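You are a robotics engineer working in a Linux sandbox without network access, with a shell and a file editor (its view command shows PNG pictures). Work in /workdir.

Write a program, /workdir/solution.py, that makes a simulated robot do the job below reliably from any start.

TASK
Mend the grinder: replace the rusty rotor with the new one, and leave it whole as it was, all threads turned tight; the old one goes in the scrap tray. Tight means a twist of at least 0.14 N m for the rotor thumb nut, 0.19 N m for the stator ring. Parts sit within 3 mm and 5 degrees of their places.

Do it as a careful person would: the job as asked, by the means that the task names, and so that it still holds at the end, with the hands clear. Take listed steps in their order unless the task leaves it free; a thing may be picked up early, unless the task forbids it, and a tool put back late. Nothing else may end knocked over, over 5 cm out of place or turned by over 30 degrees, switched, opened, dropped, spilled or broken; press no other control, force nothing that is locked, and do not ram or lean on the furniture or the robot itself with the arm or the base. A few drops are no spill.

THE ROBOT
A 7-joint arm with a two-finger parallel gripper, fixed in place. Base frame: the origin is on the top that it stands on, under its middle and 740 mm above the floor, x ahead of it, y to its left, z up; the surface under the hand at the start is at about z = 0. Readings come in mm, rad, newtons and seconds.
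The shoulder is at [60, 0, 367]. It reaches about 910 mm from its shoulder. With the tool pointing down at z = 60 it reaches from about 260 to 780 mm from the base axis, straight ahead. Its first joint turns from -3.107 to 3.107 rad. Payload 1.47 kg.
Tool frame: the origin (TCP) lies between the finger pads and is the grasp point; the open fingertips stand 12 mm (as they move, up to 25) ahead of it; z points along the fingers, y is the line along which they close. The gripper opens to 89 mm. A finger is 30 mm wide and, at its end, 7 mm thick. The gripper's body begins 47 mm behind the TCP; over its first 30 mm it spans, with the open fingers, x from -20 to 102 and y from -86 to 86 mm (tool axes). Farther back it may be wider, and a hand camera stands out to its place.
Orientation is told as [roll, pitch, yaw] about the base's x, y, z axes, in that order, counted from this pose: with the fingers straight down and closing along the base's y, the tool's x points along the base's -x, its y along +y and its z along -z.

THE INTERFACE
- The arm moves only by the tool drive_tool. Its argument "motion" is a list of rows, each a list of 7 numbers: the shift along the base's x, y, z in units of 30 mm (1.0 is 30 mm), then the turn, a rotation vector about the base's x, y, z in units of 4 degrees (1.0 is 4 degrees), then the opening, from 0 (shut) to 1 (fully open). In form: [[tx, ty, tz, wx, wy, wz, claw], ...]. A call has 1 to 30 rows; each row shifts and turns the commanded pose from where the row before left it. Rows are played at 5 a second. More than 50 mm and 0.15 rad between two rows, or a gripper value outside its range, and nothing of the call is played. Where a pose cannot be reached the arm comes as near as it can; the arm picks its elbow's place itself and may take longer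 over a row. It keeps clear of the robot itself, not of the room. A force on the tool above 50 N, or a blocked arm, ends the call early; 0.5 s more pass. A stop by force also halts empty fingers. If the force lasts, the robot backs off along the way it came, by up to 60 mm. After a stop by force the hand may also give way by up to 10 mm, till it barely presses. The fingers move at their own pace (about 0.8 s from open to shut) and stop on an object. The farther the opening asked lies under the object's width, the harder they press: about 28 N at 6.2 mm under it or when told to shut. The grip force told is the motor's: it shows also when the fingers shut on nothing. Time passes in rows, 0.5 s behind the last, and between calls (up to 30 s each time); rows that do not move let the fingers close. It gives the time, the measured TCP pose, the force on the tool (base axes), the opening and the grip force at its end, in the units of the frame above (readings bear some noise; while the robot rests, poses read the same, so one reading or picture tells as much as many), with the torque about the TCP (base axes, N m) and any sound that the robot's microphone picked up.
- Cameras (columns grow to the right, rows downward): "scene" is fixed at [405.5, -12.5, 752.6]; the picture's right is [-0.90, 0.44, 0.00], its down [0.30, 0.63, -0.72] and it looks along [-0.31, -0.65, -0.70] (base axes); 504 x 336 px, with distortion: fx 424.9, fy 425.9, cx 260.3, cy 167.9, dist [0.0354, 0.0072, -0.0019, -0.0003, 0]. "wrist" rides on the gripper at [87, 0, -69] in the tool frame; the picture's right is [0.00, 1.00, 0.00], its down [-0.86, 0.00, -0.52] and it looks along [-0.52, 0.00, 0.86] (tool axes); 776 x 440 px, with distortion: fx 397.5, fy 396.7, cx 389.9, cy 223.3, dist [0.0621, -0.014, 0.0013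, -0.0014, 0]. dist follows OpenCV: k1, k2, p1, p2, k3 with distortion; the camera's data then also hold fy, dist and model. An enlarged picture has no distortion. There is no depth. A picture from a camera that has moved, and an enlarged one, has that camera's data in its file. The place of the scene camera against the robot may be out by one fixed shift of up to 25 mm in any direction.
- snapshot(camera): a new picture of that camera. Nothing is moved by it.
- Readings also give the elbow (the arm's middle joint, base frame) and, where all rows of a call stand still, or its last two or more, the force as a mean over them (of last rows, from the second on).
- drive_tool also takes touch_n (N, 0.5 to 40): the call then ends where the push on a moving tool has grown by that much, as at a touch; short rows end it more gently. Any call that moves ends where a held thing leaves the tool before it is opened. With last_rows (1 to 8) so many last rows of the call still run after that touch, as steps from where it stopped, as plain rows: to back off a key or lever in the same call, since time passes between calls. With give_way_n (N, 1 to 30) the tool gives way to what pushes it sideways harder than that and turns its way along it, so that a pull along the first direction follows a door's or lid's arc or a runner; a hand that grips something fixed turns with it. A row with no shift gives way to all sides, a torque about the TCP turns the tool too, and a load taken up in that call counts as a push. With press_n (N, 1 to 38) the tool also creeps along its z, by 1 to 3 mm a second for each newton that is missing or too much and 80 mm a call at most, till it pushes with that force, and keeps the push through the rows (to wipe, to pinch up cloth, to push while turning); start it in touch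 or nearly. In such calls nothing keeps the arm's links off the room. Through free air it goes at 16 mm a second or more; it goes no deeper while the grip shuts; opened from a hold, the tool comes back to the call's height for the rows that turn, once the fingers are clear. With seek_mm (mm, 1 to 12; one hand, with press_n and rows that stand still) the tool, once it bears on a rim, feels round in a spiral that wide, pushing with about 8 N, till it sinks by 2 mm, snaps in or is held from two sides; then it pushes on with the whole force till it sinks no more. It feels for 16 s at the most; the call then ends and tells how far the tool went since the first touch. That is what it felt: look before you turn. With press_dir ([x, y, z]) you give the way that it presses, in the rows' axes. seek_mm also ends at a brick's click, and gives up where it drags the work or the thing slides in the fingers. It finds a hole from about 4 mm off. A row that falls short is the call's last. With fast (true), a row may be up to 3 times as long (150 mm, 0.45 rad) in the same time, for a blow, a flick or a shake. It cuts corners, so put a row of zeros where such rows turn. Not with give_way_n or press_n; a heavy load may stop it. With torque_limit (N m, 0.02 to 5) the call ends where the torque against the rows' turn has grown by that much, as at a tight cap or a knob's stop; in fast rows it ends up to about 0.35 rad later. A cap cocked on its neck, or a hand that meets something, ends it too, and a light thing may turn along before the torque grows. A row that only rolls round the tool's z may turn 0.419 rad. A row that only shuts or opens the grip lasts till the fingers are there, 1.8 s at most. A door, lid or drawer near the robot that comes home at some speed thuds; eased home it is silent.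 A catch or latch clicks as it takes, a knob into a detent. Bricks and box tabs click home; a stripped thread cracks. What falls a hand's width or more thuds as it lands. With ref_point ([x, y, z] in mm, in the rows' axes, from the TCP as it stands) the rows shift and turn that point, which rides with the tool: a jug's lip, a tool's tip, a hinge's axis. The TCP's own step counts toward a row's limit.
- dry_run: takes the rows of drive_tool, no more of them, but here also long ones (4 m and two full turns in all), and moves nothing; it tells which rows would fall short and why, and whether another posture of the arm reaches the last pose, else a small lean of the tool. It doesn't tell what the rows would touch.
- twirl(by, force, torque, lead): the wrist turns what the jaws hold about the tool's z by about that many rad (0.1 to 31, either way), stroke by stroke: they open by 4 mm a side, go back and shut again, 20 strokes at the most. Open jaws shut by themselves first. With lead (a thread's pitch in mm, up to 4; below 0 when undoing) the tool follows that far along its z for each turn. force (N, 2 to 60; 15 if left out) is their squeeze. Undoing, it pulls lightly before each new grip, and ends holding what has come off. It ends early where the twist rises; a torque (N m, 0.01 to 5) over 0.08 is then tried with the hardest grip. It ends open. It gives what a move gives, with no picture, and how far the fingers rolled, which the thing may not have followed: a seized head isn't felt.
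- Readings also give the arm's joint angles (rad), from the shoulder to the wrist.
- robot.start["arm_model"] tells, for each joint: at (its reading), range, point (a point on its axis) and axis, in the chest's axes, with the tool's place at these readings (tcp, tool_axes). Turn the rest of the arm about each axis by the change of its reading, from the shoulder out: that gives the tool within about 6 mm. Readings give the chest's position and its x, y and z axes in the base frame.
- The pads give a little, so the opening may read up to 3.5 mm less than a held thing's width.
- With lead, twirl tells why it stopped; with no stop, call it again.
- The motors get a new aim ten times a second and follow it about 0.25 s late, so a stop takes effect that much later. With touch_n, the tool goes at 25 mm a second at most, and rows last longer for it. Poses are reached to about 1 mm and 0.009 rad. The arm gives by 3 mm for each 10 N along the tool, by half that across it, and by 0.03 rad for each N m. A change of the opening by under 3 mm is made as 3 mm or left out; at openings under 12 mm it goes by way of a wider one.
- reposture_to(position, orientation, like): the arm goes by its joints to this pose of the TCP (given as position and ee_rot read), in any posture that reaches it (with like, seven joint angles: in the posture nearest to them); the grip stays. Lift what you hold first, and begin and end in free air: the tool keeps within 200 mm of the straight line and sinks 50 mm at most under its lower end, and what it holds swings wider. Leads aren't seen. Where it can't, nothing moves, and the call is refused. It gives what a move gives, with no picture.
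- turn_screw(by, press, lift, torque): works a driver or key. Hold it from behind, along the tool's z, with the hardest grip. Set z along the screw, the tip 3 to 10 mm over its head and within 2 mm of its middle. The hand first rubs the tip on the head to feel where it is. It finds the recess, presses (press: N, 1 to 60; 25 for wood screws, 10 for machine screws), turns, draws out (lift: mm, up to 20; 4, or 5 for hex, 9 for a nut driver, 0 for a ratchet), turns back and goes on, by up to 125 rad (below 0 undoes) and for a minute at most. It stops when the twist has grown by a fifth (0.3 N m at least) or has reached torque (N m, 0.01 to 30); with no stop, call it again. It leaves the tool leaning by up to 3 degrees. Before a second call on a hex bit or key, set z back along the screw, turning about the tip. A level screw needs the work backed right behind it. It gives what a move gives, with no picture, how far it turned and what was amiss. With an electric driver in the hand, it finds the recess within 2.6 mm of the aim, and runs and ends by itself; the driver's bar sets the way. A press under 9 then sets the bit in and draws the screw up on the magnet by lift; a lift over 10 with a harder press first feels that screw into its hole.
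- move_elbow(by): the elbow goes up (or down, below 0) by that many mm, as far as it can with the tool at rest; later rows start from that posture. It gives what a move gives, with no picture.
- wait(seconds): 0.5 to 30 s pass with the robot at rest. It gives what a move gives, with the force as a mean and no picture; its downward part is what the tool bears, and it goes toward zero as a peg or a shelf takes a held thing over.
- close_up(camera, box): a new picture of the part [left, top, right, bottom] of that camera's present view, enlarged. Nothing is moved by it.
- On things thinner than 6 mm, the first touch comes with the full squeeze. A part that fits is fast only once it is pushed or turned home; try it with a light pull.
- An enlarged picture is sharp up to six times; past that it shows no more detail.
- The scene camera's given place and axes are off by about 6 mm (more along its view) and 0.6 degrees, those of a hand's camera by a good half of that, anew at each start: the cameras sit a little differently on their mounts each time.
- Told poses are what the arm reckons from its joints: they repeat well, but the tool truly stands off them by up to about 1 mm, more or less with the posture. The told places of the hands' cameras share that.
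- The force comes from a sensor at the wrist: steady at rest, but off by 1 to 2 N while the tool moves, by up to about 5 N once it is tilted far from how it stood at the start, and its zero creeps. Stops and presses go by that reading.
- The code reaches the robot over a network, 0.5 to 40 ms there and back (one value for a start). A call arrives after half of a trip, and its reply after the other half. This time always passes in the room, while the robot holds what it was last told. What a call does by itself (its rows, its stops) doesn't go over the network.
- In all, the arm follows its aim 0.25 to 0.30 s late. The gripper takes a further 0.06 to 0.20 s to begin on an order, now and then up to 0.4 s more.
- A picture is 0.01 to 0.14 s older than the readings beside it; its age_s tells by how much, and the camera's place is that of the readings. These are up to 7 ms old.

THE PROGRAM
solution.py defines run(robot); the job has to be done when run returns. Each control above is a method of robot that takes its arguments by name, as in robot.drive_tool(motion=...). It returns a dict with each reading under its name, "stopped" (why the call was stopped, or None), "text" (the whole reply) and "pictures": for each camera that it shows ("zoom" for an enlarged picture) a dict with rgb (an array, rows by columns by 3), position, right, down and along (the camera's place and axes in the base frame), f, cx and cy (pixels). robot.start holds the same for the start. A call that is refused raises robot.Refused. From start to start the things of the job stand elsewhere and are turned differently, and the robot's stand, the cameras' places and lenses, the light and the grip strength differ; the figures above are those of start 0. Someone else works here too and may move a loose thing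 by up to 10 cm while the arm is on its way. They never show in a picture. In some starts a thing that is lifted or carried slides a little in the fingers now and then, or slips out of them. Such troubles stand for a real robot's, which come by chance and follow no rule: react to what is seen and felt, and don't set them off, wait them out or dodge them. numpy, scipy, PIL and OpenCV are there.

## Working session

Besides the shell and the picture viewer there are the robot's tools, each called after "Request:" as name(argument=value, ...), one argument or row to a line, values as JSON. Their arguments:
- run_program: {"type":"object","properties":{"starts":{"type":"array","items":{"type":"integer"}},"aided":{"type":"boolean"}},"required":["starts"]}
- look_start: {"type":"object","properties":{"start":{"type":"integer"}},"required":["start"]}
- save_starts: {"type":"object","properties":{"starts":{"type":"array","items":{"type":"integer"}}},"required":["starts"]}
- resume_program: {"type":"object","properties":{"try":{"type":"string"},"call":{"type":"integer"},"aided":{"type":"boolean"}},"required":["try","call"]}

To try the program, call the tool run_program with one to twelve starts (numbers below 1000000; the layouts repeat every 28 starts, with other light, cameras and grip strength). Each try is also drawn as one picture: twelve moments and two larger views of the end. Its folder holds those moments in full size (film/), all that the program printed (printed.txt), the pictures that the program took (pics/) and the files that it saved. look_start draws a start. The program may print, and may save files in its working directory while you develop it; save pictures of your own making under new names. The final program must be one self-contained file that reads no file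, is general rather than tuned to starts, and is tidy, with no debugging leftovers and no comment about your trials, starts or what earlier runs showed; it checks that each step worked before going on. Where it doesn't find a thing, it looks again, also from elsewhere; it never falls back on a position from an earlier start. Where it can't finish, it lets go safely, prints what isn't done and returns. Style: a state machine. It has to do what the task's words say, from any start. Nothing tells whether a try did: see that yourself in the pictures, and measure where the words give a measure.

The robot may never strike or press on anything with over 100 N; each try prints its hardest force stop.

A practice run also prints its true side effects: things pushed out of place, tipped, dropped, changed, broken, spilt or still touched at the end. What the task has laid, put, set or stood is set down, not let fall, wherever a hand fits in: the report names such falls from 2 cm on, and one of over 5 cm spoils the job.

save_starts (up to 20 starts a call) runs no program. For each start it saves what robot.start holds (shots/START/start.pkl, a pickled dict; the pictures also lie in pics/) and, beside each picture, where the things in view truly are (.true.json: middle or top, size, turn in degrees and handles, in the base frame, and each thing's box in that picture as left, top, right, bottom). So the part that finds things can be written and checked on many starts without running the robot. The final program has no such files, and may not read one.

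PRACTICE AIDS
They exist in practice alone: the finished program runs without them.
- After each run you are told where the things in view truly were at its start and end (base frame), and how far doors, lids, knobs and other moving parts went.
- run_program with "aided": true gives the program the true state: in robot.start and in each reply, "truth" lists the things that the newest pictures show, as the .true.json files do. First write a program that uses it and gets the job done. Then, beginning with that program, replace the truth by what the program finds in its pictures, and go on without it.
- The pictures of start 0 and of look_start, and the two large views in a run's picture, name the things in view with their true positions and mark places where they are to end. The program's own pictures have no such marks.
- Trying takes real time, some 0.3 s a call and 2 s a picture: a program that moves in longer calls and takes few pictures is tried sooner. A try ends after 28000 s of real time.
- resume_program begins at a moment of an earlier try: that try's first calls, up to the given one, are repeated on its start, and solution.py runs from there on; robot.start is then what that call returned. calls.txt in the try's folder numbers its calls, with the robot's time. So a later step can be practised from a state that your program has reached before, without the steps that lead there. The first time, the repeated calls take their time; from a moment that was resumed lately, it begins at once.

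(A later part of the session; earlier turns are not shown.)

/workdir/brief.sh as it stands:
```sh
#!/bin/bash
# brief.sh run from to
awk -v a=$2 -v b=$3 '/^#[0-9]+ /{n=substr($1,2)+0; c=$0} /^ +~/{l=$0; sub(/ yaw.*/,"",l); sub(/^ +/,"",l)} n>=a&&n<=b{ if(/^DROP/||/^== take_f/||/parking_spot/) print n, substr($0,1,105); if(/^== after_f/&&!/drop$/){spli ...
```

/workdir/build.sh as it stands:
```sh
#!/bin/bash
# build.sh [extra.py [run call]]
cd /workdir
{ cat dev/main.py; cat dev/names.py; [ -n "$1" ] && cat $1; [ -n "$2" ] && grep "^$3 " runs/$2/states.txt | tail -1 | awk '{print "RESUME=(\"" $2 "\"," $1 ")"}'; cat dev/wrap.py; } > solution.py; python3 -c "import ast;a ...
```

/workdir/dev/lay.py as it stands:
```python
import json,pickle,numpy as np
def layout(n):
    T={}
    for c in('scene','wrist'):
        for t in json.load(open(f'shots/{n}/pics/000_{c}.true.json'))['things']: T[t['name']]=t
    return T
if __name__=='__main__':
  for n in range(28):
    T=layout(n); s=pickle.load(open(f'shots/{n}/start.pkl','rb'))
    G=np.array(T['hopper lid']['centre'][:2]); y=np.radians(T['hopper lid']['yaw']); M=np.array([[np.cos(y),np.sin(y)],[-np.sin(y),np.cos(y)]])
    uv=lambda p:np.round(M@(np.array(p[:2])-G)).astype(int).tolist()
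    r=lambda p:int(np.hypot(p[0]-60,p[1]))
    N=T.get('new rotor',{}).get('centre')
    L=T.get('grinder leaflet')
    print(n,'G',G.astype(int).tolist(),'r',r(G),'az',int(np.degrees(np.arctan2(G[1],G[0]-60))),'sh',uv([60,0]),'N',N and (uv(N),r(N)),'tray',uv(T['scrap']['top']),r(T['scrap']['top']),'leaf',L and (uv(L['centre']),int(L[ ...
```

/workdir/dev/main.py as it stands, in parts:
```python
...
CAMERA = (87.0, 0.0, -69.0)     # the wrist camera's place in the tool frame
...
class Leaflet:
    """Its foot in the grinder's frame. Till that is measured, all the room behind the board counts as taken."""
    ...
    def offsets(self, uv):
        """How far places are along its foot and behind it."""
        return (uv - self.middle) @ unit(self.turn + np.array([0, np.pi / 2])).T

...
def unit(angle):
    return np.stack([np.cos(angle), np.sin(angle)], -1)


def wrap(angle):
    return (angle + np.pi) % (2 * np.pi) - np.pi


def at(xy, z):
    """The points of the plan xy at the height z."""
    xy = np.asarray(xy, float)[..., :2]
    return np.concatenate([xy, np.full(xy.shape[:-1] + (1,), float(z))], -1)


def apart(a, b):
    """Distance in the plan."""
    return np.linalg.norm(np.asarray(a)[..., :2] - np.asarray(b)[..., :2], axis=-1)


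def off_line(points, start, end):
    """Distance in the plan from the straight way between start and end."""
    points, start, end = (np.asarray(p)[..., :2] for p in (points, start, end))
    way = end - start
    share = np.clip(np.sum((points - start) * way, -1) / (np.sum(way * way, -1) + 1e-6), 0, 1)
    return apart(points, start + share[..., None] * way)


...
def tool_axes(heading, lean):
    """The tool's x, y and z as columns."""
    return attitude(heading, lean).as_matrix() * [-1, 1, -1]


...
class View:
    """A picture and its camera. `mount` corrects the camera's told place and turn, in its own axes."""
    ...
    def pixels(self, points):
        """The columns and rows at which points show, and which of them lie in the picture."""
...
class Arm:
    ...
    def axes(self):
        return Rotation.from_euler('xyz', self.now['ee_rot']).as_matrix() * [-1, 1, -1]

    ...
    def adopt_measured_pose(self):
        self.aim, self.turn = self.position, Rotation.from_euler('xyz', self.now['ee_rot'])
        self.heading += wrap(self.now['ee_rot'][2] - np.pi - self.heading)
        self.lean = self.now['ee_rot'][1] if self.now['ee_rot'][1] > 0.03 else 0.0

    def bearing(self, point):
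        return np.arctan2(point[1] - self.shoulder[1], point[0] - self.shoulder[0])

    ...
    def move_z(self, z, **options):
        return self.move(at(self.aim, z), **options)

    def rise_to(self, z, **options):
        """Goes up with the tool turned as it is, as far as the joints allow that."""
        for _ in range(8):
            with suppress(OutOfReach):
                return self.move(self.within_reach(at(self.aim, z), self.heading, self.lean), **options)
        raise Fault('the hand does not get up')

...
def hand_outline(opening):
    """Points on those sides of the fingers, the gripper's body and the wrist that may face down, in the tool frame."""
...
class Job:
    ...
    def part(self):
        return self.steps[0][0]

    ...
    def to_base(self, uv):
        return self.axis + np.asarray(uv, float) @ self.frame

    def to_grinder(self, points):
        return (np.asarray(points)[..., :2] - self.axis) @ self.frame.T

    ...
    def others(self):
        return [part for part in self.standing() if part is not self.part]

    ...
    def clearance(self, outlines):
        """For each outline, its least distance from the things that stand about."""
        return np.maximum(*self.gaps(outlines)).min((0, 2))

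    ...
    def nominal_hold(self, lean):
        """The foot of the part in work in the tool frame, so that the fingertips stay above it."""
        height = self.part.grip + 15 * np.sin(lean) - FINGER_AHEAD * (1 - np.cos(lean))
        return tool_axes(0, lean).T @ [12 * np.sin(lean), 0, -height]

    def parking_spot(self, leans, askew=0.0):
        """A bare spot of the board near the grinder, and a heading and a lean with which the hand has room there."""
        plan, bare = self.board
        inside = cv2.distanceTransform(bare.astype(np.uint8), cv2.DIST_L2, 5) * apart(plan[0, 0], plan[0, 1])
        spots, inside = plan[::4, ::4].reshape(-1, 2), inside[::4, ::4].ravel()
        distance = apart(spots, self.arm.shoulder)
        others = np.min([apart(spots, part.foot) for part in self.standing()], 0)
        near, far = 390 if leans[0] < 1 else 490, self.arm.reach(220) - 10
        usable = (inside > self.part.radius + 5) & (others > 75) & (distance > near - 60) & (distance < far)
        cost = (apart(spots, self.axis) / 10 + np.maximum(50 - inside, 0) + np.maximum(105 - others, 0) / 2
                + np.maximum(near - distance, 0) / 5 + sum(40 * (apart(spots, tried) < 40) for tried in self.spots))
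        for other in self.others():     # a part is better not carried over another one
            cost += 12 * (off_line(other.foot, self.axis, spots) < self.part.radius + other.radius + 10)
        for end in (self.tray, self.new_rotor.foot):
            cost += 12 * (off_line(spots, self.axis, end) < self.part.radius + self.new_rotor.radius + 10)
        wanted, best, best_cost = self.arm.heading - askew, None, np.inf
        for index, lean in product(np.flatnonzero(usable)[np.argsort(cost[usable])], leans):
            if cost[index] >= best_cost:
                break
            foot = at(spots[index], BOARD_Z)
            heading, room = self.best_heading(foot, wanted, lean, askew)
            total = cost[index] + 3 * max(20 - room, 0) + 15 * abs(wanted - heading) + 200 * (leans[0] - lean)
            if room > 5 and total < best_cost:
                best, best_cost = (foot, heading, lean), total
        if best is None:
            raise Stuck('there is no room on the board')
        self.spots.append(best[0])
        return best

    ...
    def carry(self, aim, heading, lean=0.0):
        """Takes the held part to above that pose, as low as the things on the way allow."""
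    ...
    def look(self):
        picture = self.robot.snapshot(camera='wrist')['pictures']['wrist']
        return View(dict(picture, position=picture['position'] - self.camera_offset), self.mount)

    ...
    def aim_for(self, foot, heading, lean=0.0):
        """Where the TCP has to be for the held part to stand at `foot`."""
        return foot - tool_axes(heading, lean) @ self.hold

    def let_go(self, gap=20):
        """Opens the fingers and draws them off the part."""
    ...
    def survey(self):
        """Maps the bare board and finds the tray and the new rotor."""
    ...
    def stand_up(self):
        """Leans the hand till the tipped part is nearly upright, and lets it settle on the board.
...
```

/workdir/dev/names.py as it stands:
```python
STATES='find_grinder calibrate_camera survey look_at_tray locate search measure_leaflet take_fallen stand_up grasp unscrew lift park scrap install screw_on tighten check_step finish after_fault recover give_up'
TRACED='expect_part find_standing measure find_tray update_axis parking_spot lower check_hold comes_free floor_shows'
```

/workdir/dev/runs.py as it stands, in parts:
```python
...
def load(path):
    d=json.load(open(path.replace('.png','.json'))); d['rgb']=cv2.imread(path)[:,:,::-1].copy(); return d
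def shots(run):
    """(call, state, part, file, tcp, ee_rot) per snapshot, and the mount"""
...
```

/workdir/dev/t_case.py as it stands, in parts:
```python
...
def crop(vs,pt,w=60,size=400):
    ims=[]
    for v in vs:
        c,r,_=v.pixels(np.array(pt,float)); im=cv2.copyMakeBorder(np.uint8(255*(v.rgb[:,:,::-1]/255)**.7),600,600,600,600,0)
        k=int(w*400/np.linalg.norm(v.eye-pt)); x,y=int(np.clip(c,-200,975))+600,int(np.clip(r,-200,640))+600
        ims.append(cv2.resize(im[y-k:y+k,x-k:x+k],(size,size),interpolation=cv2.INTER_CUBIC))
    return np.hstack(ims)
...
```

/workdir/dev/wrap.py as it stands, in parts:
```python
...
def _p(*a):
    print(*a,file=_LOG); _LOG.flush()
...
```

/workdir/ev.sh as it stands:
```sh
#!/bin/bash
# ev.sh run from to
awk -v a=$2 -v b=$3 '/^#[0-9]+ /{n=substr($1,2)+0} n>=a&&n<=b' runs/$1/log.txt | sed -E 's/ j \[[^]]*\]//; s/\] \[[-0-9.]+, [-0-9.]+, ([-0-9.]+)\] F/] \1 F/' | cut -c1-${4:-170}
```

View /tmp/room.png

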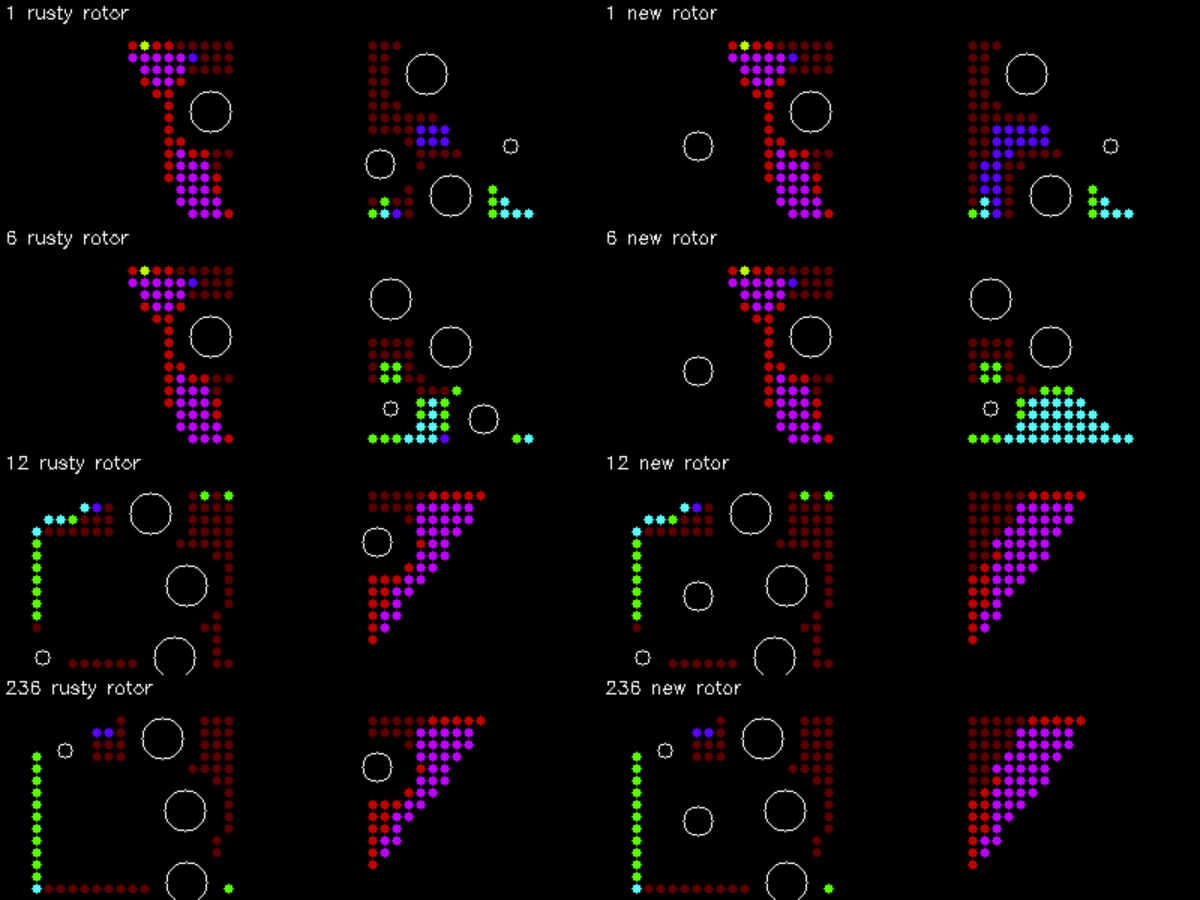

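```bash
cd /workdir && python3 - <<'E'
s=open('dev/main.py').read()
def rep(a,b,n=1):
    global s
    assert s.count(a)==n,(a,s.count(a))
    s=s.replace(a,b)
rep('''        usable = (inside > self.part.radius + 5) & (others > 75) & (distance > near - 60) & (distance < far)
''','''        radius = self.part.radius
        usable = (inside > radius - 4) & (others > radius + 36) & (distance > near - 90) & (distance < far)
        cramped = (inside <= radius + 5) | (others <= 75) | (distance <= near - 60)
''')
rep('''        for other in self.others():     # a part is better not carried over another one
            cost += 12 * (off_line(other.foot, self.axis, spots) < self.part.radius + other.radius + 10)
        for end in (self.tray, self.new_rotor.foot):
            cost += 12 * (off_line(spots, self.axis, end) < self.part.radius + self.new_rotor.radius + 10)
''','''        cost += 200 * cramped
        for other in self.others():     # a part is better not carried over another one
            cost += 12 * (off_line(other.foot, self.axis, spots) < radius + other.radius + 10)
        for end in (self.tray, self.new_rotor.foot):
            cost += 12 * (off_line(spots, self.axis, end) < radius + self.new_rotor.radius + 10)
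''')
open('dev/main.py','w').write(s)
E
cat > dev/x_236b.py <<'E'

# practice experiment: go on from the fall of the rusty rotor, with what the program knew then
def PRE(job):
    arm=job.arm; arm.adopt_measured_pose(); arm.opening=arm.now['grip_width']; job.robot.n=174
    job.mount=np.array([0.317,3.783,-6.808,0.01883,-0.00048,0.00803])
    v=job.look(); job.camera_offset=at(View(v.picture).eye-arm.position-arm.axes@CAMERA,0)
    job.axis=np.array([579.32,424.03])-job.camera_offset[:2]; job.frame=unit(np.radians(88)+np.array([0,np.pi/2]))
    for p,f in zip(job.parts,[(637,273,9),(445,241,9),(540,272,9),(461,112,9),(572,370,100),(484,527,9)]): p.foot=np.array(f,float)
    job.steps=job.steps[4:]; job.tray=np.array([555.,155.]); job.views=[job.look()]
    def go():
        job.survey(); return job.measure_leaflet
    job.find_grinder=go
RESUME0=1
E
./build.sh dev/x_236b.py; OMP_NUM_THREADS=1 timeout 500 python3 dev/t_room.py 1 6 12
```

```text
 1 ..... ..... ..... ..... ..... o.... ..... ..... ..... ..... [[-120, 72], [168, 120], [200, -40], [280, 24]]
 6 ..... ..... ..... ..... ..... ..... ..... ..... ..... ..... [[-120, 72], [200, 56], [120, 120], [120, -24]]
12 o.... ..... ..o.. ..... ..... ..... ..... ..... ..... o.... [[-200, 136], [-168, -56], [-152, 40], [-344, -56]]
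133.19957160949707
```

Request:
resume_program(
  try="050_start236",
  call=174,
  aided=true,
)

```text
start 236: the program ran to its end; ended at 820 s after 317 calls; force stops 0; side effects: none; picture: runs/054_start236/film.png
truly, at the start (base frame, mm): new rotor middle [484.0, 527.0, 21.0], turned 109.0 degrees; grinder hopper middle [580.0, 425.0, 134.0], turned 90.0 degrees; hopper lid middle [580.0, 425.0, 165.0], turned 90.0 degrees; stator ring middle [580.0, 425.0, 89.0], turned 90.0 degrees; scrap top [555.0, 155.0, 13.0], turned 90.0 degrees; grinder leaflet middle [205.0, 367.0, 133.0], turned 92.0 degrees; colloid grinder middle [523.0, 418.0, 56.0], turned 90.0 degrees
truly, at the end (base frame, mm): grinder hopper middle [580.0, 424.0, 134.0], turned 78.0 degrees; hopper lid middle [580.0, 424.0, 165.0], turned 88.0 degrees; stator ring middle [581.0, 425.0, 89.0], turned 157.0 degrees; rusty rotor middle [555.0, 153.0, 25.0], turned 67.0 degrees; scrap top [555.0, 155.0, 13.0], turned 90.0 degrees; colloid grinder middle [524.0, 418.0, 56.0], turned 90.0 degrees; grinder kit board middle [535.0, 425.0, 5.0], turned 90.0 degrees; scrap tray middle [555.0, 155.0, 22.0], turned 90.0 degrees; grinder leaflet middle [205.0, 367.0, 133.0], turned 92.0 degrees
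The grinder is whole and tight with its new rotor; the rusty one lies in the scrap tray.
t 820 thumb nut#331:stopped in row 6: the held thing left the too
```

```bash
cd /workdir && ./brief.sh 054_start236 174 600; ./ev.sh 054_start236 174 345 150 | grep "^==\|~ rusty\|~ rotor th" | sed 's/ rel.*//' | cut -c1-110 | head -70
```

```text
228 == take_fallen [rusty rotor] [377.02, 404.18, 16.62, -0.07, 0.95, -0.3]
235    . parking_spot (0.00) 1.57 -> ([428.94, 576.57, 9.0], 1.30, 0.00) 
260 == take_fallen [rusty rotor] [422.54, 577.67, 28.4, 0.26, 0.96, 0.0]
267    . parking_spot [1.2, 1.05] 0.00 -> ([620.94, 80.57, 9.0], 1.84, 1.20) 
331 [thumb nut] stopped in row 6: the held thing left the tool; the commanded pose is now @ [485.3, 141.5, 75.3] ~ rotor thumb nut [461.0, 111.0, 16.0] tilt 0
== survey [rusty rotor]
== measure_leaflet [rusty rotor]
== search [rusty rotor]
== take_fallen [rusty rotor] [377.02, 404.18, 16.62, -0.07, 0.95, -0.3]
      ~ rusty rotor [377.0, 404.0, 19.0] tilt 91 yaw 1.0
      ~ rusty rotor [377.0, 404.0, 27.0] tilt 91 yaw 1.0
== stand_up [rusty rotor]
      ~ rusty rotor [422.0, 578.0, 55.0] tilt 91 yaw -15.0
      ~ rusty rotor [422.0, 578.0, 28.0] tilt 91 yaw -15.0
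      ~ rusty rotor [422.0, 578.0, 28.0] tilt 90 yaw -15.0
== search [rusty rotor]
== take_fallen [rusty rotor] [422.54, 577.67, 28.4, 0.26, 0.96, 0.0]
      ~ rusty rotor [422.0, 578.0, 35.0] tilt 90 yaw -15.0
== stand_up [rusty rotor]
      ~ rusty rotor [609.0, 270.0, 98.0] tilt 90 yaw 5.0
      ~ rusty rotor [625.0, 67.0, 67.0] tilt 90 yaw 18.0
      ~ rusty rotor [622.0, 78.0, 74.0] tilt 21 yaw 3.0
      ~ rusty rotor [622.0, 78.0, 27.0] tilt 19 yaw 1.0
      ~ rusty rotor [623.0, 74.0, 21.0] tilt 0 yaw 0.0
== search [rusty rotor]
== locate [rusty rotor]
== grasp [rusty rotor]
      ~ rusty rotor [623.0, 73.0, 21.0] tilt 0 yaw 0.0
== lift [rusty rotor]
      ~ rusty rotor [623.0, 73.0, 29.0] tilt 0 yaw 0.0
== scrap [rusty rotor]
      ~ rusty rotor [554.0, 154.0, 60.0] tilt 0 yaw 68.0
      ~ rusty rotor [555.0, 153.0, 33.0] tilt 0 yaw 68.0
      ~ rusty rotor [554.0, 153.0, 25.0] tilt 0 yaw 68.0
      ~ rusty rotor [555.0, 153.0, 25.0] tilt 0 yaw 67.0
== check_step [rusty rotor]
== locate [new rotor]
== grasp [new rotor]
== lift [new rotor]
== install [new rotor]
== check_step [new rotor]
== locate [thumb nut]
== grasp [thumb nut]
      ~ rotor thumb nut [461.0, 111.0, 16.0] tilt 0 yaw -122.0
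== lift [thumb nut]
      ~ rotor thumb nut [460.0, 112.0, 24.0] tilt 0 yaw -122.0
== install [thumb nut]
      ~ rotor thumb nut [461.0, 111.0, 16.0] tilt 0 yaw -120.0
== after_fault [thumb nut] stopped in row 6: the held thing left the tool; the commanded pose is now the measu
== recover [thumb nut]
== search [thumb nut]
== locate [thumb nut]
```

View /workdir/runs/054_start236/film.png

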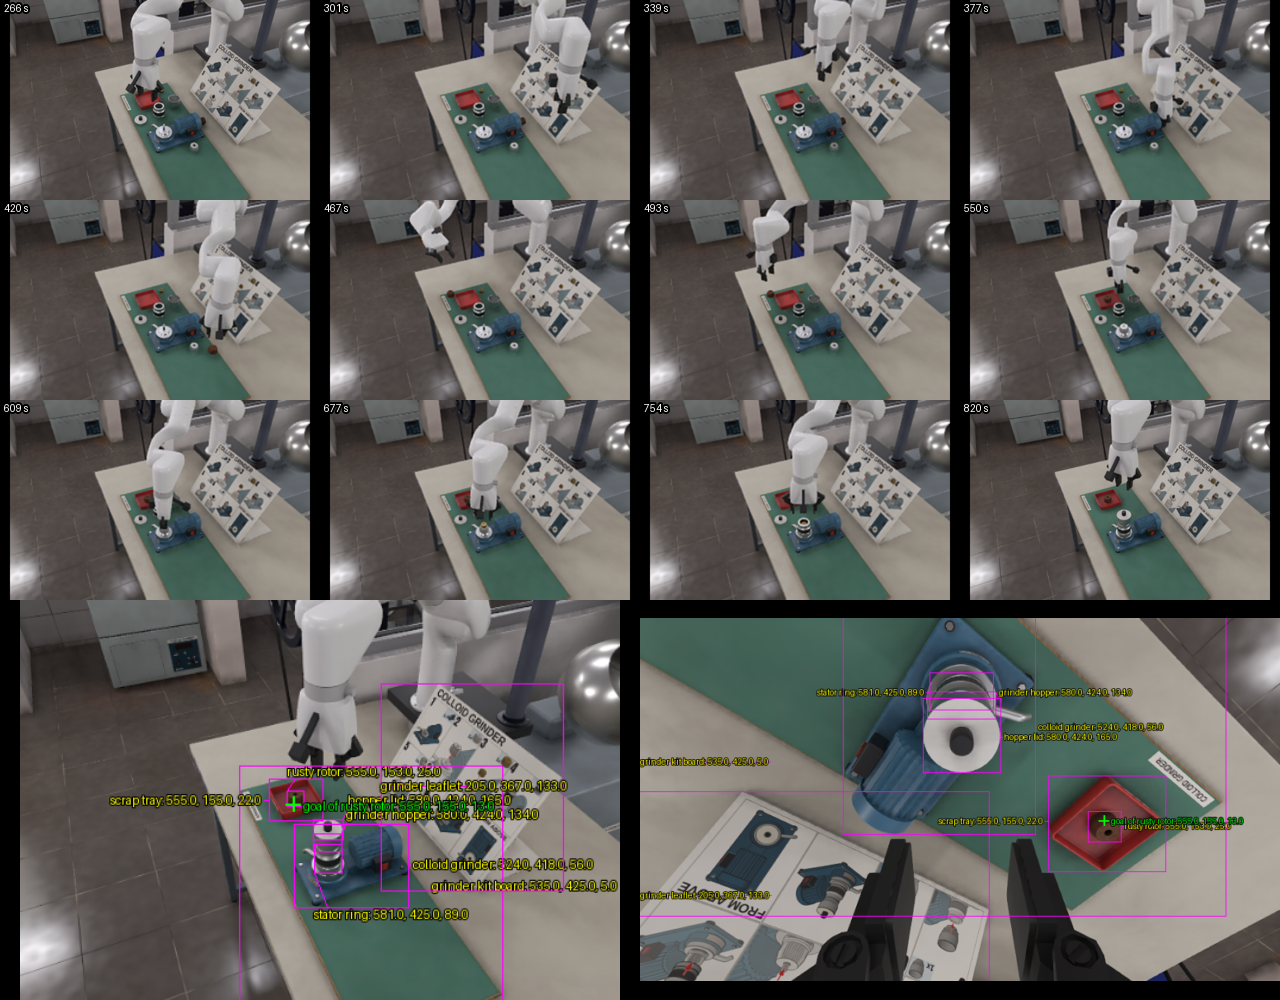

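```bash
cd /workdir && cat > dev/x_behind.py <<'E'

# practice experiment: the harness puts each part behind the board (lying, but for the lid), and the program fetches it
NM={'hopper lid':'hopper lid','hopper':'grinder hopper','stator ring':'stator ring','thumb nut':'rotor thumb nut','rusty rotor':'rusty rotor','new rotor':'new rotor'}
def PRE(job):
    arm=job.arm; rng=np.random.default_rng(int(abs(arm.position).sum()*10)+SEED)
    job.steps=job.steps[:5]; laid,put=set(),set(); park,scrap,stand_up=job.park,job.scrap,job.stand_up
    def behind():
        part=job.part; put.add(part.name)
        t=job.robot.T['grinder leaflet']; turn=wrap(np.radians(t['yaw'])-np.arctan2(*job.frame[0,::-1]))
        leaf=Leaflet(job.to_grinder(t['centre'])-96.5*unit(turn+np.pi/2),turn,225); job.leaflet=leaf; r=max(part.radius,part.height/2)
        for _ in range(3000):
            uv=np.array([rng.uniform(-300,300),rng.uniform(190+r,280)]); a,b=leaf.offsets(uv); xy=job.to_base(uv)
            h=arm.bearing(xy)-rng.uniform(-2.5,2.5)
            if not(330<apart(xy,arm.shoulder)<690 and (b<-r-4 or abs(a)>220+r)): continue
            aim=job.aim_for(at(xy,0),h)
            if job.clearance((aim+[0,0,25]+hand_outline(job.width+12)@tool_axes(h,0).T)[None])[0]>3: break
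        else:
            job.leaflet=Leaflet(); return None
        job.carry(aim,h); arm.move_z(aim[2]+25,step=8); arm.move_z(aim[2]-2,step=3,touch_n=2); job.let_go(12); arm.rise_to(250); job.look()
        t=job.robot.T[NM[part.name]]; _p('DROP',part.name,'to',job.to_grinder(t['centre']).round(),'tilt',t['tilt'],'leaf',leaf.offsets(job.to_grinder(t['centre'])).round())
        job.leaflet=Leaflet(); job.rows=[45,-110]; job.faults,job.missed,job.spots,job.headings=0,[],[],[]; part.foot=at(job.to_base((uv[0],120)),9)
        return job.measure_leaflet
    def lay(usual):
        part=job.part
        if part.name in laid or part.name not in WHICH: return usual()
        laid.add(part.name)
        if part is job.lid: return behind() or usual()
        foot,heading,lean=job.parking_spot([1.3 if part.height>40 else 1.2]); aim=foot-tool_axes(heading,lean)@job.nominal_hold(lean); job.spots=[]
        job.carry(aim,heading); job.carry(aim,heading,lean); arm.move_z(24,step=3,touch_n=3); job.let_go(); part.foot=foot
        return job.search
    def up():
        return (job.part.name in laid and job.part.name not in put and behind()) or stand_up()
    job.park=partial(lay,park); job.scrap=partial(lay,scrap); job.stand_up=up
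SEED=1; WHICH=list(NM)
E
./build.sh dev/x_behind.py
```

```text
(no output)
```

Request:
run_program(
  starts=[0,4,16,19,22,24],
  aided=true,
)

```text
start 0: the program ran to its end; ended at 1499 s after 791 calls; force stops 0; side effects: none; picture: runs/055_start0/film.png
truly, at the start (base frame, mm): new rotor middle [171.0, -402.0, 21.0], turned -9.0 degrees; grinder hopper middle [230.0, -525.0, 134.0], turned 90.0 degrees; hopper lid middle [230.0, -525.0, 165.0], turned 90.0 degrees; stator ring middle [230.0, -525.0, 89.0], turned 90.0 degrees; scrap top [205.0, -795.0, 13.0], turned 90.0 degrees; grinder leaflet middle [-176.0, -641.0, 133.0], turned 107.0 degrees
truly, at the end (base frame, mm): new rotor middle [171.0, -402.0, 21.0], turned -9.0 degrees; grinder hopper middle [270.0, -325.0, 34.0], turned -147.0 degrees; hopper lid middle [158.0, -646.0, 22.0], turned 142.0 degrees; rotor thumb nut middle [253.0, -407.0, 16.0], turned -166.0 degrees; stator ring middle [287.0, -645.0, 39.0], turned 30.0 degrees; rusty rotor middle [205.0, -785.0, 25.0], turned 70.0 degrees; scrap top [205.0, -795.0, 13.0], turned 90.0 degrees; scrap tray middle [205.0, -795.0, 22.0], turned 90.0 degrees; colloid grinder middle [173.0, -532.0, 56.0], turned 90.0 degrees; grinder kit board middle [185.0, -525.0, 5.0], turned 90.0 degrees
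The grinder is whole and tight with its new rotor; the rusty one lies in the scrap tray.
t 1499 thumb nut#479:the fingers missed the thumb nut

start 4: the program ran to its end; ended at 218 s after 154 calls; force stops 0; side effects: wc hopper is still touched; picture: runs/055_start4/film.png
truly, at the start (base frame, mm): new rotor middle [593.0, -464.0, 21.0], turned -130.0 degrees; grinder hopper middle [325.0, -480.0, 134.0], turned 0.0 degrees; hopper lid middle [325.0, -480.0, 165.0], turned 0.0 degrees; stator ring middle [325.0, -480.0, 89.0], turned 0.0 degrees; scrap top [55.0, -455.0, 13.0], turned 0.0 degrees; colloid grinder middle [318.0, -423.0, 56.0], turned 0.0 degrees; scrap tray middle [55.0, -455.0, 22.0], turned 0.0 degrees; grinder kit board middle [325.0, -435.0, 5.0], turned 0.0 degrees; grinder leaflet middle [345.0, -124.0, 133.0], turned 10.0 degrees
truly, at the end (base frame, mm): new rotor middle [593.0, -464.0, 21.0], turned -130.0 degrees; grinder hopper middle [177.0, -488.0, 59.0], turned 86.0 degrees; hopper lid middle [445.0, -409.0, 22.0], turned 27.0 degrees; rotor thumb nut middle [325.0, -480.0, 100.0], turned 0.0 degrees; stator ring middle [325.0, -480.0, 89.0], turned 0.0 degrees; scrap tray middle [55.0, -455.0, 22.0], turned 0.0 degrees; grinder kit board middle [325.0, -435.0, 5.0], turned 0.0 degrees; colloid grinder middle [318.0, -423.0, 56.0], turned 0.0 degrees; grinder leaflet middle [318.0, -151.0, 133.0], turned -11.0 degrees
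The hand could not draw back: a pose is out of reach.
Not finished: a pose is out of reach. Still to do: hopper to the board; stator ring to the board; thumb nut to the board; rusty rotor to the tray.
t 218 hopper#99:stopped in row 11: the arm was blocked (upper; hopper#102:the hopper did not come down on the board; hopper#105:the hopper did not come down on the board; hopper#108:the hopper did not come

start 16: the program ran to its end; ended at 697 s after 330 calls; force stops 0; side effects: none; picture: runs/055_start16/film.png
truly, at the start (base frame, mm): new rotor middle [323.0, 362.0, 21.0], turned 5.0 degrees; grinder hopper middle [425.0, 330.0, 134.0], turned 180.0 degrees; hopper lid middle [425.0, 330.0, 165.0], turned 180.0 degrees; stator ring middle [425.0, 330.0, 89.0], turned 180.0 degrees; scrap top [695.0, 305.0, 13.0], turned 180.0 degrees; grinder leaflet middle [460.0, -32.0, 133.0], turned -173.0 degrees; colloid grinder middle [432.0, 273.0, 56.0], turned 180.0 degrees; grinder kit board middle [425.0, 285.0, 5.0], turned 180.0 degrees
truly, at the end (base frame, mm): new rotor middle [323.0, 362.0, 21.0], turned 5.0 degrees; grinder hopper middle [706.0, 105.0, 27.0], turned -73.0 degrees; hopper lid middle [577.0, 243.0, 22.0], turned -126.0 degrees; rotor thumb nut middle [425.0, 330.0, 100.0], turned 180.0 degrees; stator ring middle [425.0, 330.0, 89.0], turned 180.0 degrees; scrap top [695.0, 305.0, 13.0], turned 180.0 degrees
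Not finished: the hopper was not found. Still to do: hopper to the board; stator ring to the board; thumb nut to the board; rusty rotor to the tray.
t 698 hopper#329:the hopper was not found

start 19: the program ran to its end; ended at 1350 s after 728 calls; force stops 0; side effects: none; picture: runs/055_start19/film.png
truly, at the start (base frame, mm): new rotor middle [366.0, 57.0, 21.0], turned 152.0 degrees; grinder hopper middle [534.0, -67.0, 134.0], turned 135.0 degrees; hopper lid middle [534.0, -67.0, 165.0], turned 135.0 degrees; stator ring middle [534.0, -67.0, 89.0], turned 135.0 degrees; scrap top [707.0, -276.0, 13.0], turned 135.0 degrees; colloid grinder middle [499.0, -112.0, 56.0], turned 135.0 degrees; grinder kit board middle [502.0, -99.0, 5.0], turned 135.0 degrees
truly, at the end (base frame, mm): new rotor middle [366.0, 57.0, 21.0], turned 153.0 degrees; grinder hopper middle [557.0, -269.0, 34.0], turned 17.0 degrees; hopper lid middle [479.0, 54.0, 22.0], turned -162.0 degrees; rotor thumb nut middle [573.0, -188.0, 16.0], turned 38.0 degrees; stator ring middle [638.0, -92.0, 39.0], turned -48.0 degrees; rusty rotor middle [706.0, -275.0, 25.0], turned 139.0 degrees; scrap top [707.0, -276.0, 13.0], turned 135.0 degrees; scrap tray middle [707.0, -276.0, 22.0], turned 135.0 degrees; colloid grinder middle [498.0, -112.0, 56.0], turned 135.0 degrees; grinder kit board middle [502.0, -99.0, 5.0], turned 135.0 degrees; grinder leaflet middle [369.0, -388.0, 133.0], turned 148.0 degrees
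The grinder is whole and tight with its new rotor; the rusty one lies in the scrap tray.
t 1350 hopper#192:it found no way there; nothing moved; thumb nut#504:stopped in row 6: the held thing left the too; thumb nut#555:the fingers missed the thumb nut; rusty rotor#631:stopped in row 9: the held

start 22: the program ran to its end; ended at 1370 s after 733 calls; force stops 0; side effects: none; picture: runs/055_start22/film.png
truly, at the start (base frame, mm): new rotor middle [745.0, 186.0, 21.0], turned 106.0 degrees; grinder hopper middle [569.0, 32.0, 134.0], turned 45.0 degrees; hopper lid middle [569.0, 32.0, 165.0], turned 45.0 degrees; stator ring middle [569.0, 32.0, 89.0], turned 45.0 degrees; scrap top [361.0, -141.0, 13.0], turned 45.0 degrees; grinder leaflet middle [333.0, 295.0, 133.0], turned 52.0 degrees; colloid grinder middle [524.0, 67.0, 56.0], turned 45.0 degrees
truly, at the end (base frame, mm): new rotor middle [745.0, 186.0, 21.0], turned 106.0 degrees; grinder hopper middle [498.0, -104.0, 34.0], turned -55.0 degrees; hopper lid middle [643.0, 183.0, 22.0], turned -9.0 degrees; rotor thumb nut middle [418.0, -24.0, 16.0], turned -11.0 degrees; stator ring middle [562.0, 231.0, 39.0], turned -129.0 degrees; rusty rotor middle [360.0, -141.0, 25.0], turned -180.0 degrees; scrap top [361.0, -142.0, 13.0], turned 45.0 degrees; scrap tray middle [361.0, -142.0, 22.0], turned 45.0 degrees; colloid grinder middle [524.0, 67.0, 56.0], turned 45.0 degrees; grinder kit board middle [537.0, 64.0, 5.0], turned 45.0 degrees
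The grinder is whole and tight with its new rotor; the rusty one lies in the scrap tray.
t 1370 stator ring#345:stopped in row 14: the arm was blocked (forea; stator ring#370:the fingers missed the stator ring

start 24: the program ran to its end; ended at 714 s after 322 calls; force stops 0; side effects: none; picture: runs/055_start24/film.png
truly, at the start (base frame, mm): new rotor middle [305.0, -393.0, 21.0], turned -142.0 degrees; grinder hopper middle [286.0, -534.0, 134.0], turned 45.0 degrees; hopper lid middle [286.0, -534.0, 165.0], turned 45.0 degrees; stator ring middle [286.0, -534.0, 89.0], turned 45.0 degrees; scrap top [78.0, -707.0, 13.0], turned 45.0 degrees; grinder leaflet middle [68.0, -313.0, 133.0], turned 46.0 degrees; colloid grinder middle [241.0, -499.0, 56.0], turned 45.0 degrees; scrap tray middle [78.0, -707.0, 22.0], turned 45.0 degrees; grinder kit board middle [254.0, -502.0, 5.0], turned 45.0 degrees
truly, at the end (base frame, mm): new rotor middle [305.0, -393.0, 21.0], turned -142.0 degrees; grinder hopper middle [-89.0, -578.0, 26.0], turned -155.0 degrees; hopper lid middle [134.0, -559.0, 22.0], turned 36.0 degrees; rotor thumb nut middle [286.0, -534.0, 100.0], turned 45.0 degrees; stator ring middle [286.0, -534.0, 89.0], turned 45.0 degrees; scrap top [78.0, -707.0, 13.0], turned 45.0 degrees
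Not finished: the hopper was not found. Still to do: hopper to the board; stator ring to the board; thumb nut to the board; rusty rotor to the tray.
t 714 hopper#321:the hopper was not found
```

```bash
cd /workdir && for r in 0 4 16 19 22 24; do echo "--- $r"; ./brief.sh 055_start$r 0 2000 | grep -v "did not come down\|out of reach" | sed 's/== take_fallen/tf/; s/   . parking_spot/ps/' | grep -v "^[0-9]* tf\|^[0-9]* ps" | cut -c1-170; done; awk '/^#[0-9]+ /{n=substr($1,2)+0} n>=92&&n<=104' runs/055_start4/log.txt | cut -c1-260
```

```text
--- 0
43 DROP hopper lid to [-88. 237.] tilt 0 leaf [-24. -73.]
138 DROP hopper to [  5. 247.] tilt 74 leaf [ 68. -91.]
324 DROP stator ring to [ 77. 269.] tilt 90 leaf [145. -91.]
479 [thumb nut] the fingers missed the thumb nut @ [282.3, -403.3, 36.1] ~ rotor thumb nut [280.0, -408.0, 21.0] tilt 90
515 DROP thumb nut to [187. 234.] tilt 90 leaf [ 239. -156.]
679 DROP rusty rotor to [164. 273.] tilt 180 leaf [ 229. -113.]
--- 4
43 DROP hopper lid to [261. 244.] tilt 0 leaf [221. -61.]
99 [hopper] stopped in row 11: the arm was blocked (upper arm on something outside); the @ [484.0, -509.2, 87.2] ~ grinder leaflet [351.0, -90.0, 133.0] tilt 0
116 [hopper] stopped in row 20: the arm was blocked (upper arm on something outside); the @ [365.3, -507.2, 164.9] ~ grinder leaflet [305.0, -186.0, 138.0] tilt 3
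--- 16
43 DROP hopper lid to [ 37. 229.] tilt 0 leaf [ 55. -44.]
137 DROP hopper to [-281.  225.] tilt 74 leaf [-261.   -9.]
--- 19
44 DROP hopper lid to [ -5. 221.] tilt 0 leaf [ 77. -46.]
138 DROP hopper to [-36. 224.] tilt 75 leaf [ 47. -37.]
192 [hopper] it found no way there; nothing moved @ #192 REFUSED it found no way there; nothing moved] ~ grinder hopper [673.0, -115.0, 34.0] tilt 0
289 DROP stator ring to [-27. 226.] tilt 90 leaf [ 56. -37.]
458 DROP thumb nut to [-177.  207.] tilt 90 leaf [-94. -21.]
504 [thumb nut] stopped in row 6: the held thing left the tool; the commanded pose is now @ [527.3, -301.6, 101.8] ~ rotor thumb nut [512.0, -339.0, 12.0] tilt 90
555 [thumb nut] the fingers missed the thumb nut @ [699.4, -137.6, 36.5] ~ rotor thumb nut [612.0, -173.0, 16.0] tilt 0
631 [rusty rotor] stopped in row 9: the held thing left the tool; the commanded pose is n @ [499.1, 103.1, 65.0] ~ rusty rotor [458.0, 125.0, 21.0] tilt 180
--- 22
43 DROP hopper lid to [160. 228.] tilt 0 leaf [124. -45.]
142 DROP hopper to [119. 226.] tilt 74 leaf [ 84. -41.]
299 DROP stator ring to [158. 224.] tilt 90 leaf [122. -49.]
345 [stator ring] stopped in row 14: the arm was blocked (forearm on something outside);  @ [670.5, 115.2, 129.7] ~ grinder leaflet [331.0, 299.0, 133.0] tilt 0
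370 [stator ring] the fingers missed the stator ring @ [718.3, 86.5, 53.3] ~ scrap tray [361.0, -141.0, 22.0] tilt 0
486 DROP thumb nut to [292. 220.] tilt 90 leaf [253. -73.]
617 DROP rusty rotor to [255. 211.] tilt 180 leaf [216. -77.]
--- 24
42 DROP hopper lid to [-291.  262.] tilt 0 leaf [-294.   52.]
138 DROP hopper to [-297.  235.] tilt 75 leaf [-300.   25.]
#92 snapshot wrist 
   . expect_part . 30 -> [324.34, -480.81, 109.0] 
== grasp [hopper]
#93 dr1 t125 [324.7, -480.8, 195.5] [0.0, 0.0, 2.077] F [-0.3, 0.1, -0.3] Tz -0.01 j [-0.7, 0.4, -0.4, 1.9, 0.2, 0.9, -0.2] w 77.6 0 
#94 dr8 t127 [324.6, -480.8, 158.4] [0.0, 0.002, 2.077] F [0.2, 0.1, -0.3] Tz 0.01 j [-0.7, 0.5, -0.4, 1.9, 0.3, 0.8, -0.2] w 77.6 0 
#95 dr1 t129 [324.7, -480.9, 158.6] [0.0, 0.002, 2.077] F [0.02, 0.16, -0.06] Tz 0.02 j [-0.7, 0.5, -0.4, 1.9, 0.3, 0.8, -0.2] w 58.0 28 
#96 snapshot wrist 
   . measure ((27.15, 50.40), (28.75, 50.40)) [324.75, -480.99, 109.6] -> [324.23, -480.05, 109.37] 
   . check_hold -> . [-1.07, -0.0, 49.22]
== lift [hopper]
#97 dr4 t130 [324.7, -481.7, 176.7] [0.0, 0.004, 2.077] F [0.0, 0.2, -1.3] Tz 0.0 j [-0.7, 0.5, -0.4, 1.9, 0.3, 0.8, -0.2] w 58.0 28 
      ~ grinder hopper [325.0, -481.0, 152.0] tilt 0 yaw 0.0 rel [0.3, 0.7, -24.7]
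   . parking_spot (1.30) -> ([476.48, -520.72, 9.0], -2.00, 1.30) 
#98 dr16 t135 [481.7, -510.2, 86.6] [0.0, 0.0, 1.147] F [-0.2, 0.2, -1.1] Tz 0.01 j [-0.6, 1.0, -0.4, 1.3, 0.5, 0.9, 0.9] w 58.0 28 
      ~ grinder hopper [482.0, -509.0, 62.0] tilt 0 yaw -53.0 rel [0.3, 1.2, -24.6]
#99 dr11 t138 [484.0, -509.2, 87.2] [-0.009, 1.223, 1.129] F [0.4, -0.3, -1.5] Tz -0.05 j [0.2, 1.6, -1.1, 1.5, -0.0, 0.6, 1.9] w 58.0 28 the forearm leant on something, up to 27 N | hardest press of base, trunk or arm so far: 39 N | stops so far: 1 | stopped 
      ~ grinder hopper [474.0, -530.0, 79.0] tilt 70 yaw -36.0 rel [-10.0, -20.8, -8.2]
      ~ grinder leaflet [351.0, -90.0, 133.0] tilt 0 yaw 19.0 rel [-133.0, 419.2, 45.8]
== after_fault [hopper] stopped in row 11: the arm was blocked (upper arm on something outside); the commanded pose is now the measured one
== recover [hopper]
#100 dr2 t139 [484.7, -509.4, 94.9] [-0.009, 1.224, 1.121] F [0.0, -0.6, -1.1] Tz -0.03 j [0.2, 1.6, -1.1, 1.5, -0.0, 0.7, 1.8] w 58.0 28 hardest press of base, trunk or arm so far: 39 N | stops so far: 1
      ~ grinder hopper [474.0, -530.0, 86.0] tilt 70 yaw -36.0 rel [-10.7, -20.6, -8.9]
== park [hopper]
   . parking_spot (1.22) -> ([460.48, -536.72, 9.0], -2.03, 1.22) 
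#101 dr4 t141 [480.5, -495.6, 81.9] [-0.005, 1.223, 1.114] F [0.1, -0.3, -1.3] Tz -0.03 j [0.2, 1.6, -1.1, 1.5, -0.0, 0.7, 1.9] w 58.0 28 hardest press of base, trunk or arm so far: 39 N | stops so far: 1
      ~ grinder hopper [470.0, -516.0, 73.0] tilt 70 yaw -37.0 rel [-10.5, -20.4, -8.9]
      ~ grinder leaflet [351.0, -85.0, 133.0] tilt 0 yaw 20.0 rel [-129.5, 410.6, 51.1]
#102 snapshot wrist 
   . measure ((27.15, 50.40), (28.75, 50.40)) [460.47, -536.91, 64.12] -> [446.67, -537.93, 60.18] 
   . check_hold -> . [-1.07, -0.0, 49.22]
   . floor_shows . (120, 180, 0.20) [460.48, -536.72, 9.0] [27.0, 31.0] -> False 
== after_fault [hopper] the hopper did not come down on the board
== recover [hopper]
#103 dr2 t142 [481.1, -495.3, 90.4] [-0.007, 1.222, 1.112] F [0.0, -0.2, -1.4] Tz -0.01 j [0.2, 1.6, -1.1, 1.5, -0.0, 0.7, 1.9] w 58.0 28 hardest press of base, trunk or arm so far: 39 N | stops so far: 1
      ~ grinder hopper [470.0, -516.0, 82.0] tilt 70 yaw -37.0 rel [-11.1, -20.7, -8.4]
== park [hopper]
   . parking_spot (1.22) -> ([492.48, -504.72, 9.0], -2.06, 1.22) 
#104 dr4 t144 [514.3, -464.5, 81.9] [0.005, 1.227, 1.084] F [0.2, -0.4, -1.1] Tz -0.05 j [0.2, 1.6, -1.1, 1.4, 0.0, 0.9, 1.9] w 58.0 28 the forearm leant on something, up to 5 N | hardest press of base, trunk or arm so far: 39 N | stops so far: 1
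      ~ grinder hopper [503.0, -485.0, 73.0] tilt 70 yaw -39.0 rel [-11.3, -20.5, -8.9]
      ~ grinder leaflet [351.0, -78.0, 133.0] tilt 0 yaw 21.0 rel [-163.3, 386.5, 51.1]
```

View /workdir/runs/055_start4/film.png

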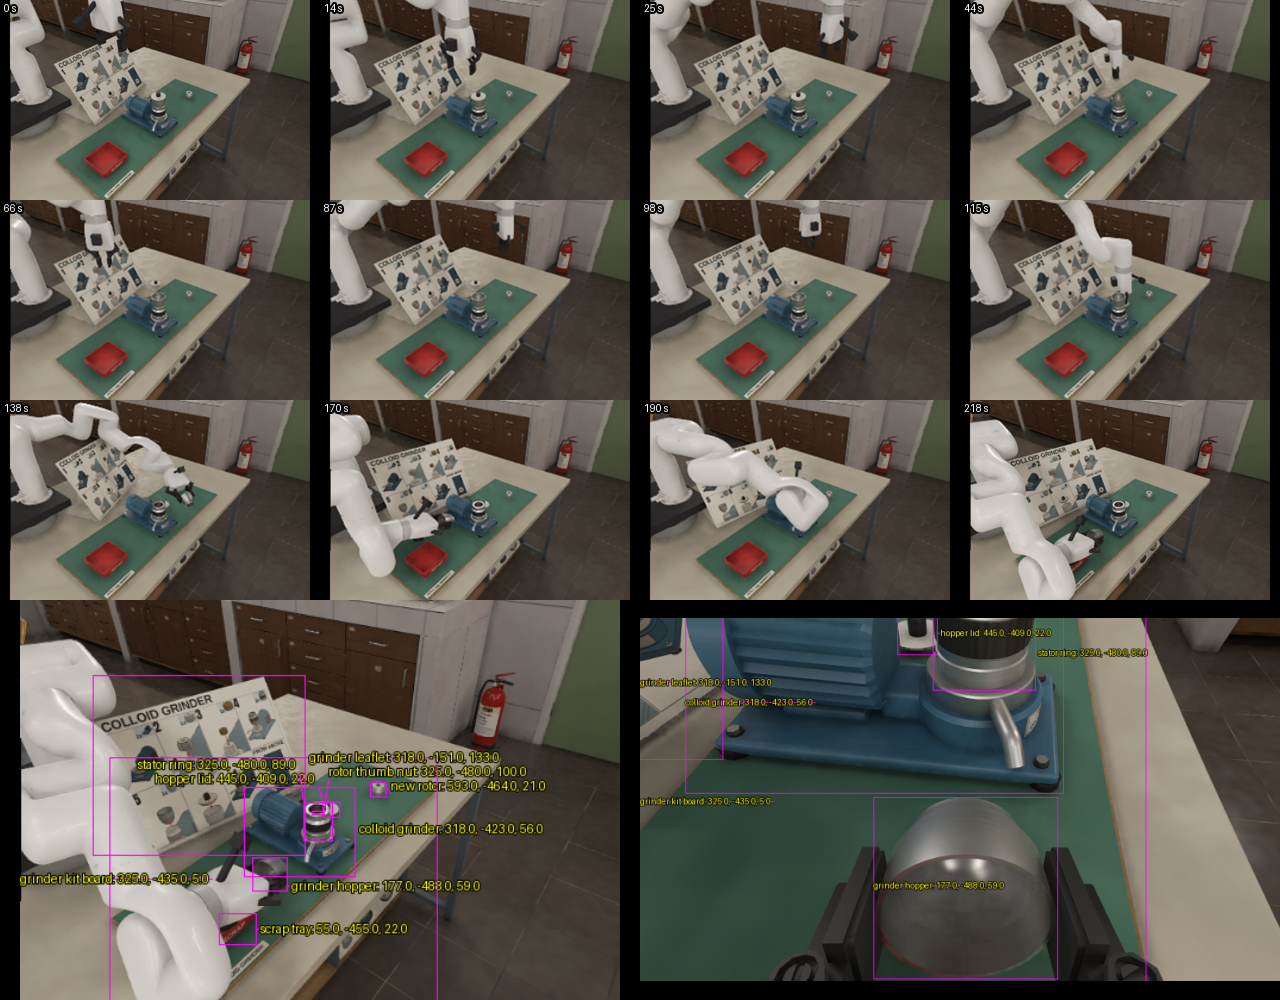

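```bash
cd /workdir && for r in 16 24; do echo "--- $r"; ./ev.sh 055_start$r 138 400 120 | grep "best_pose\|^==" | grep -v " 0 (0.00" | cut -c1-100 | head -14; done; python3 - <<'E'
import sys; sys.path.insert(0,'dev')
from main import *; from runs import *
from t_case import crop
ims=[]
for run,pt in (('runs/055_start16',(706,105,27)),('runs/055_start24',(-89,-578,26))):
    sh,mount=shots(run); vs=[]
    for n,st,p,f,pos,rot in sh:
        if n>138 and st=='search':
            v=View(load(f),mount)
            if v.pixels(np.array(pt,float))[2]: vs.append((n,v))
    print(run,[n for n,_ in vs]); ims.append(crop([v for _,v in vs[:6]],pt,70,250))
cv2.imwrite('/tmp/c.png',np.vstack(ims))
E
```

```text
--- 16
== search [hopper]
   . best_pose hopper 150880 (0.49, [706.16, 104.83, 25.09, 0.96, 0.0, 0.28]) 11.2s
   . best_pose hopper 2255 (0.54, [706.16, 104.43, 26.6, 0.97, 0.05, 0.26]) 2.9s
   . best_pose hopper 134320 (0.49, [706.42, 104.73, 27.09, 0.97, 0.02, 0.26]) 8.1s
   . best_pose hopper 2255 (0.54, [706.42, 104.33, 26.33, 0.96, 0.04, 0.26]) 1.4s
   . best_pose hopper 96278 (0.32, [474.92, 287.83, 51.24, -0.43, 0.42, 0.8]) 8.3s
   . best_pose hopper 1380 (0.28, [449.92, 307.13, 111.34, -0.31, 0.0, 0.95]) 1.3s
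   . best_pose hopper 117116 (0.35, [179.52, 176.83, 33.09, 0.01, -0.94, 0.35]) 11.4s
   . best_pose hopper 1380 (0.33, [399.92, 303.33, 129.59, -0.88, 0.24, 0.4]) 1.5s
   . best_pose hopper 101384 (0.32, [28.42, 229.83, 27.09, 0.04, -0.96, 0.26]) 4.0s
   . best_pose hopper 158102 (0.43, [716.42, 387.43, 36.99, -0.01, 0.96, 0.29]) 11.0s
   . best_pose hopper 124660 (0.42, [665.52, 278.93, 34.6, -1.0, 0.08, -0.05]) 8.9s
   . best_pose hopper 60996 (0.46, [434.02, 327.93, 92.6, 0.18, -0.05, -0.98]) 6.3s
   . best_pose hopper 128432 (0.40, [427.82, 384.83, 57.8, 0.15, 0.97, -0.17]) 6.2s
--- 24
== measure_leaflet [hopper]
== search [hopper]
   . best_pose hopper 153640 (0.40, [82.6, -745.51, 34.39, 0.69, -0.69, 0.23]) 12.9s
   . best_pose hopper 133262 (0.54, [-88.96, -578.25, 24.49, 0.35, -0.91, 0.24]) 12.8s
   . best_pose hopper 2255 (0.56, [-88.56, -578.85, 24.2, 0.34, -0.9, 0.27]) 1.3s
   . best_pose hopper 70196 (0.38, [190.92, -571.87, 32.39, 0.65, 0.67, 0.37]) 7.1s
   . best_pose hopper 1932 (0.28, [248.92, -533.87, 119.99, -0.26, -0.85, 0.46]) 1.4s
   . best_pose hopper 76866 (0.31, [119.7, -413.69, 35.99, 0.69, -0.68, 0.24]) 13.2s
   . best_pose hopper 1932 (0.31, [252.3, -504.99, 130.9, -0.95, 0.3, 0.08]) 3.1s
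   . best_pose hopper 142830 (0.31, [259.98, -283.21, 26.49, -0.68, 0.72, 0.14]) 6.7s
   . best_pose hopper 159482 (0.47, [128.74, -780.14, 34.39, 0.71, -0.69, 0.16]) 13.1s
   . best_pose hopper 125120 (0.43, [81.42, -668.76, 34.6, 0.7, 0.72, -0.04]) 11.2s
   . best_pose hopper 61548 (0.53, [292.22, -533.86, 96.7, 0.27, 0.0, -0.96]) 6.1s
   . best_pose hopper 2255 (0.50, [290.92, -535.36, 88.31, -0.27, 0.11, 0.96]) 1.4s
runs/055_start16 [159, 162, 165, 168, 171, 175, 179, 182, 186, 189, 192, 195, 202, 205, 214, 226, 232, 235, 241, 280, 289]
runs/055_start24 [160, 163, 167, 170, 173, 177, 180, 183, 186, 190, 196, 217, 225, 228, 234, 283, 293]
```

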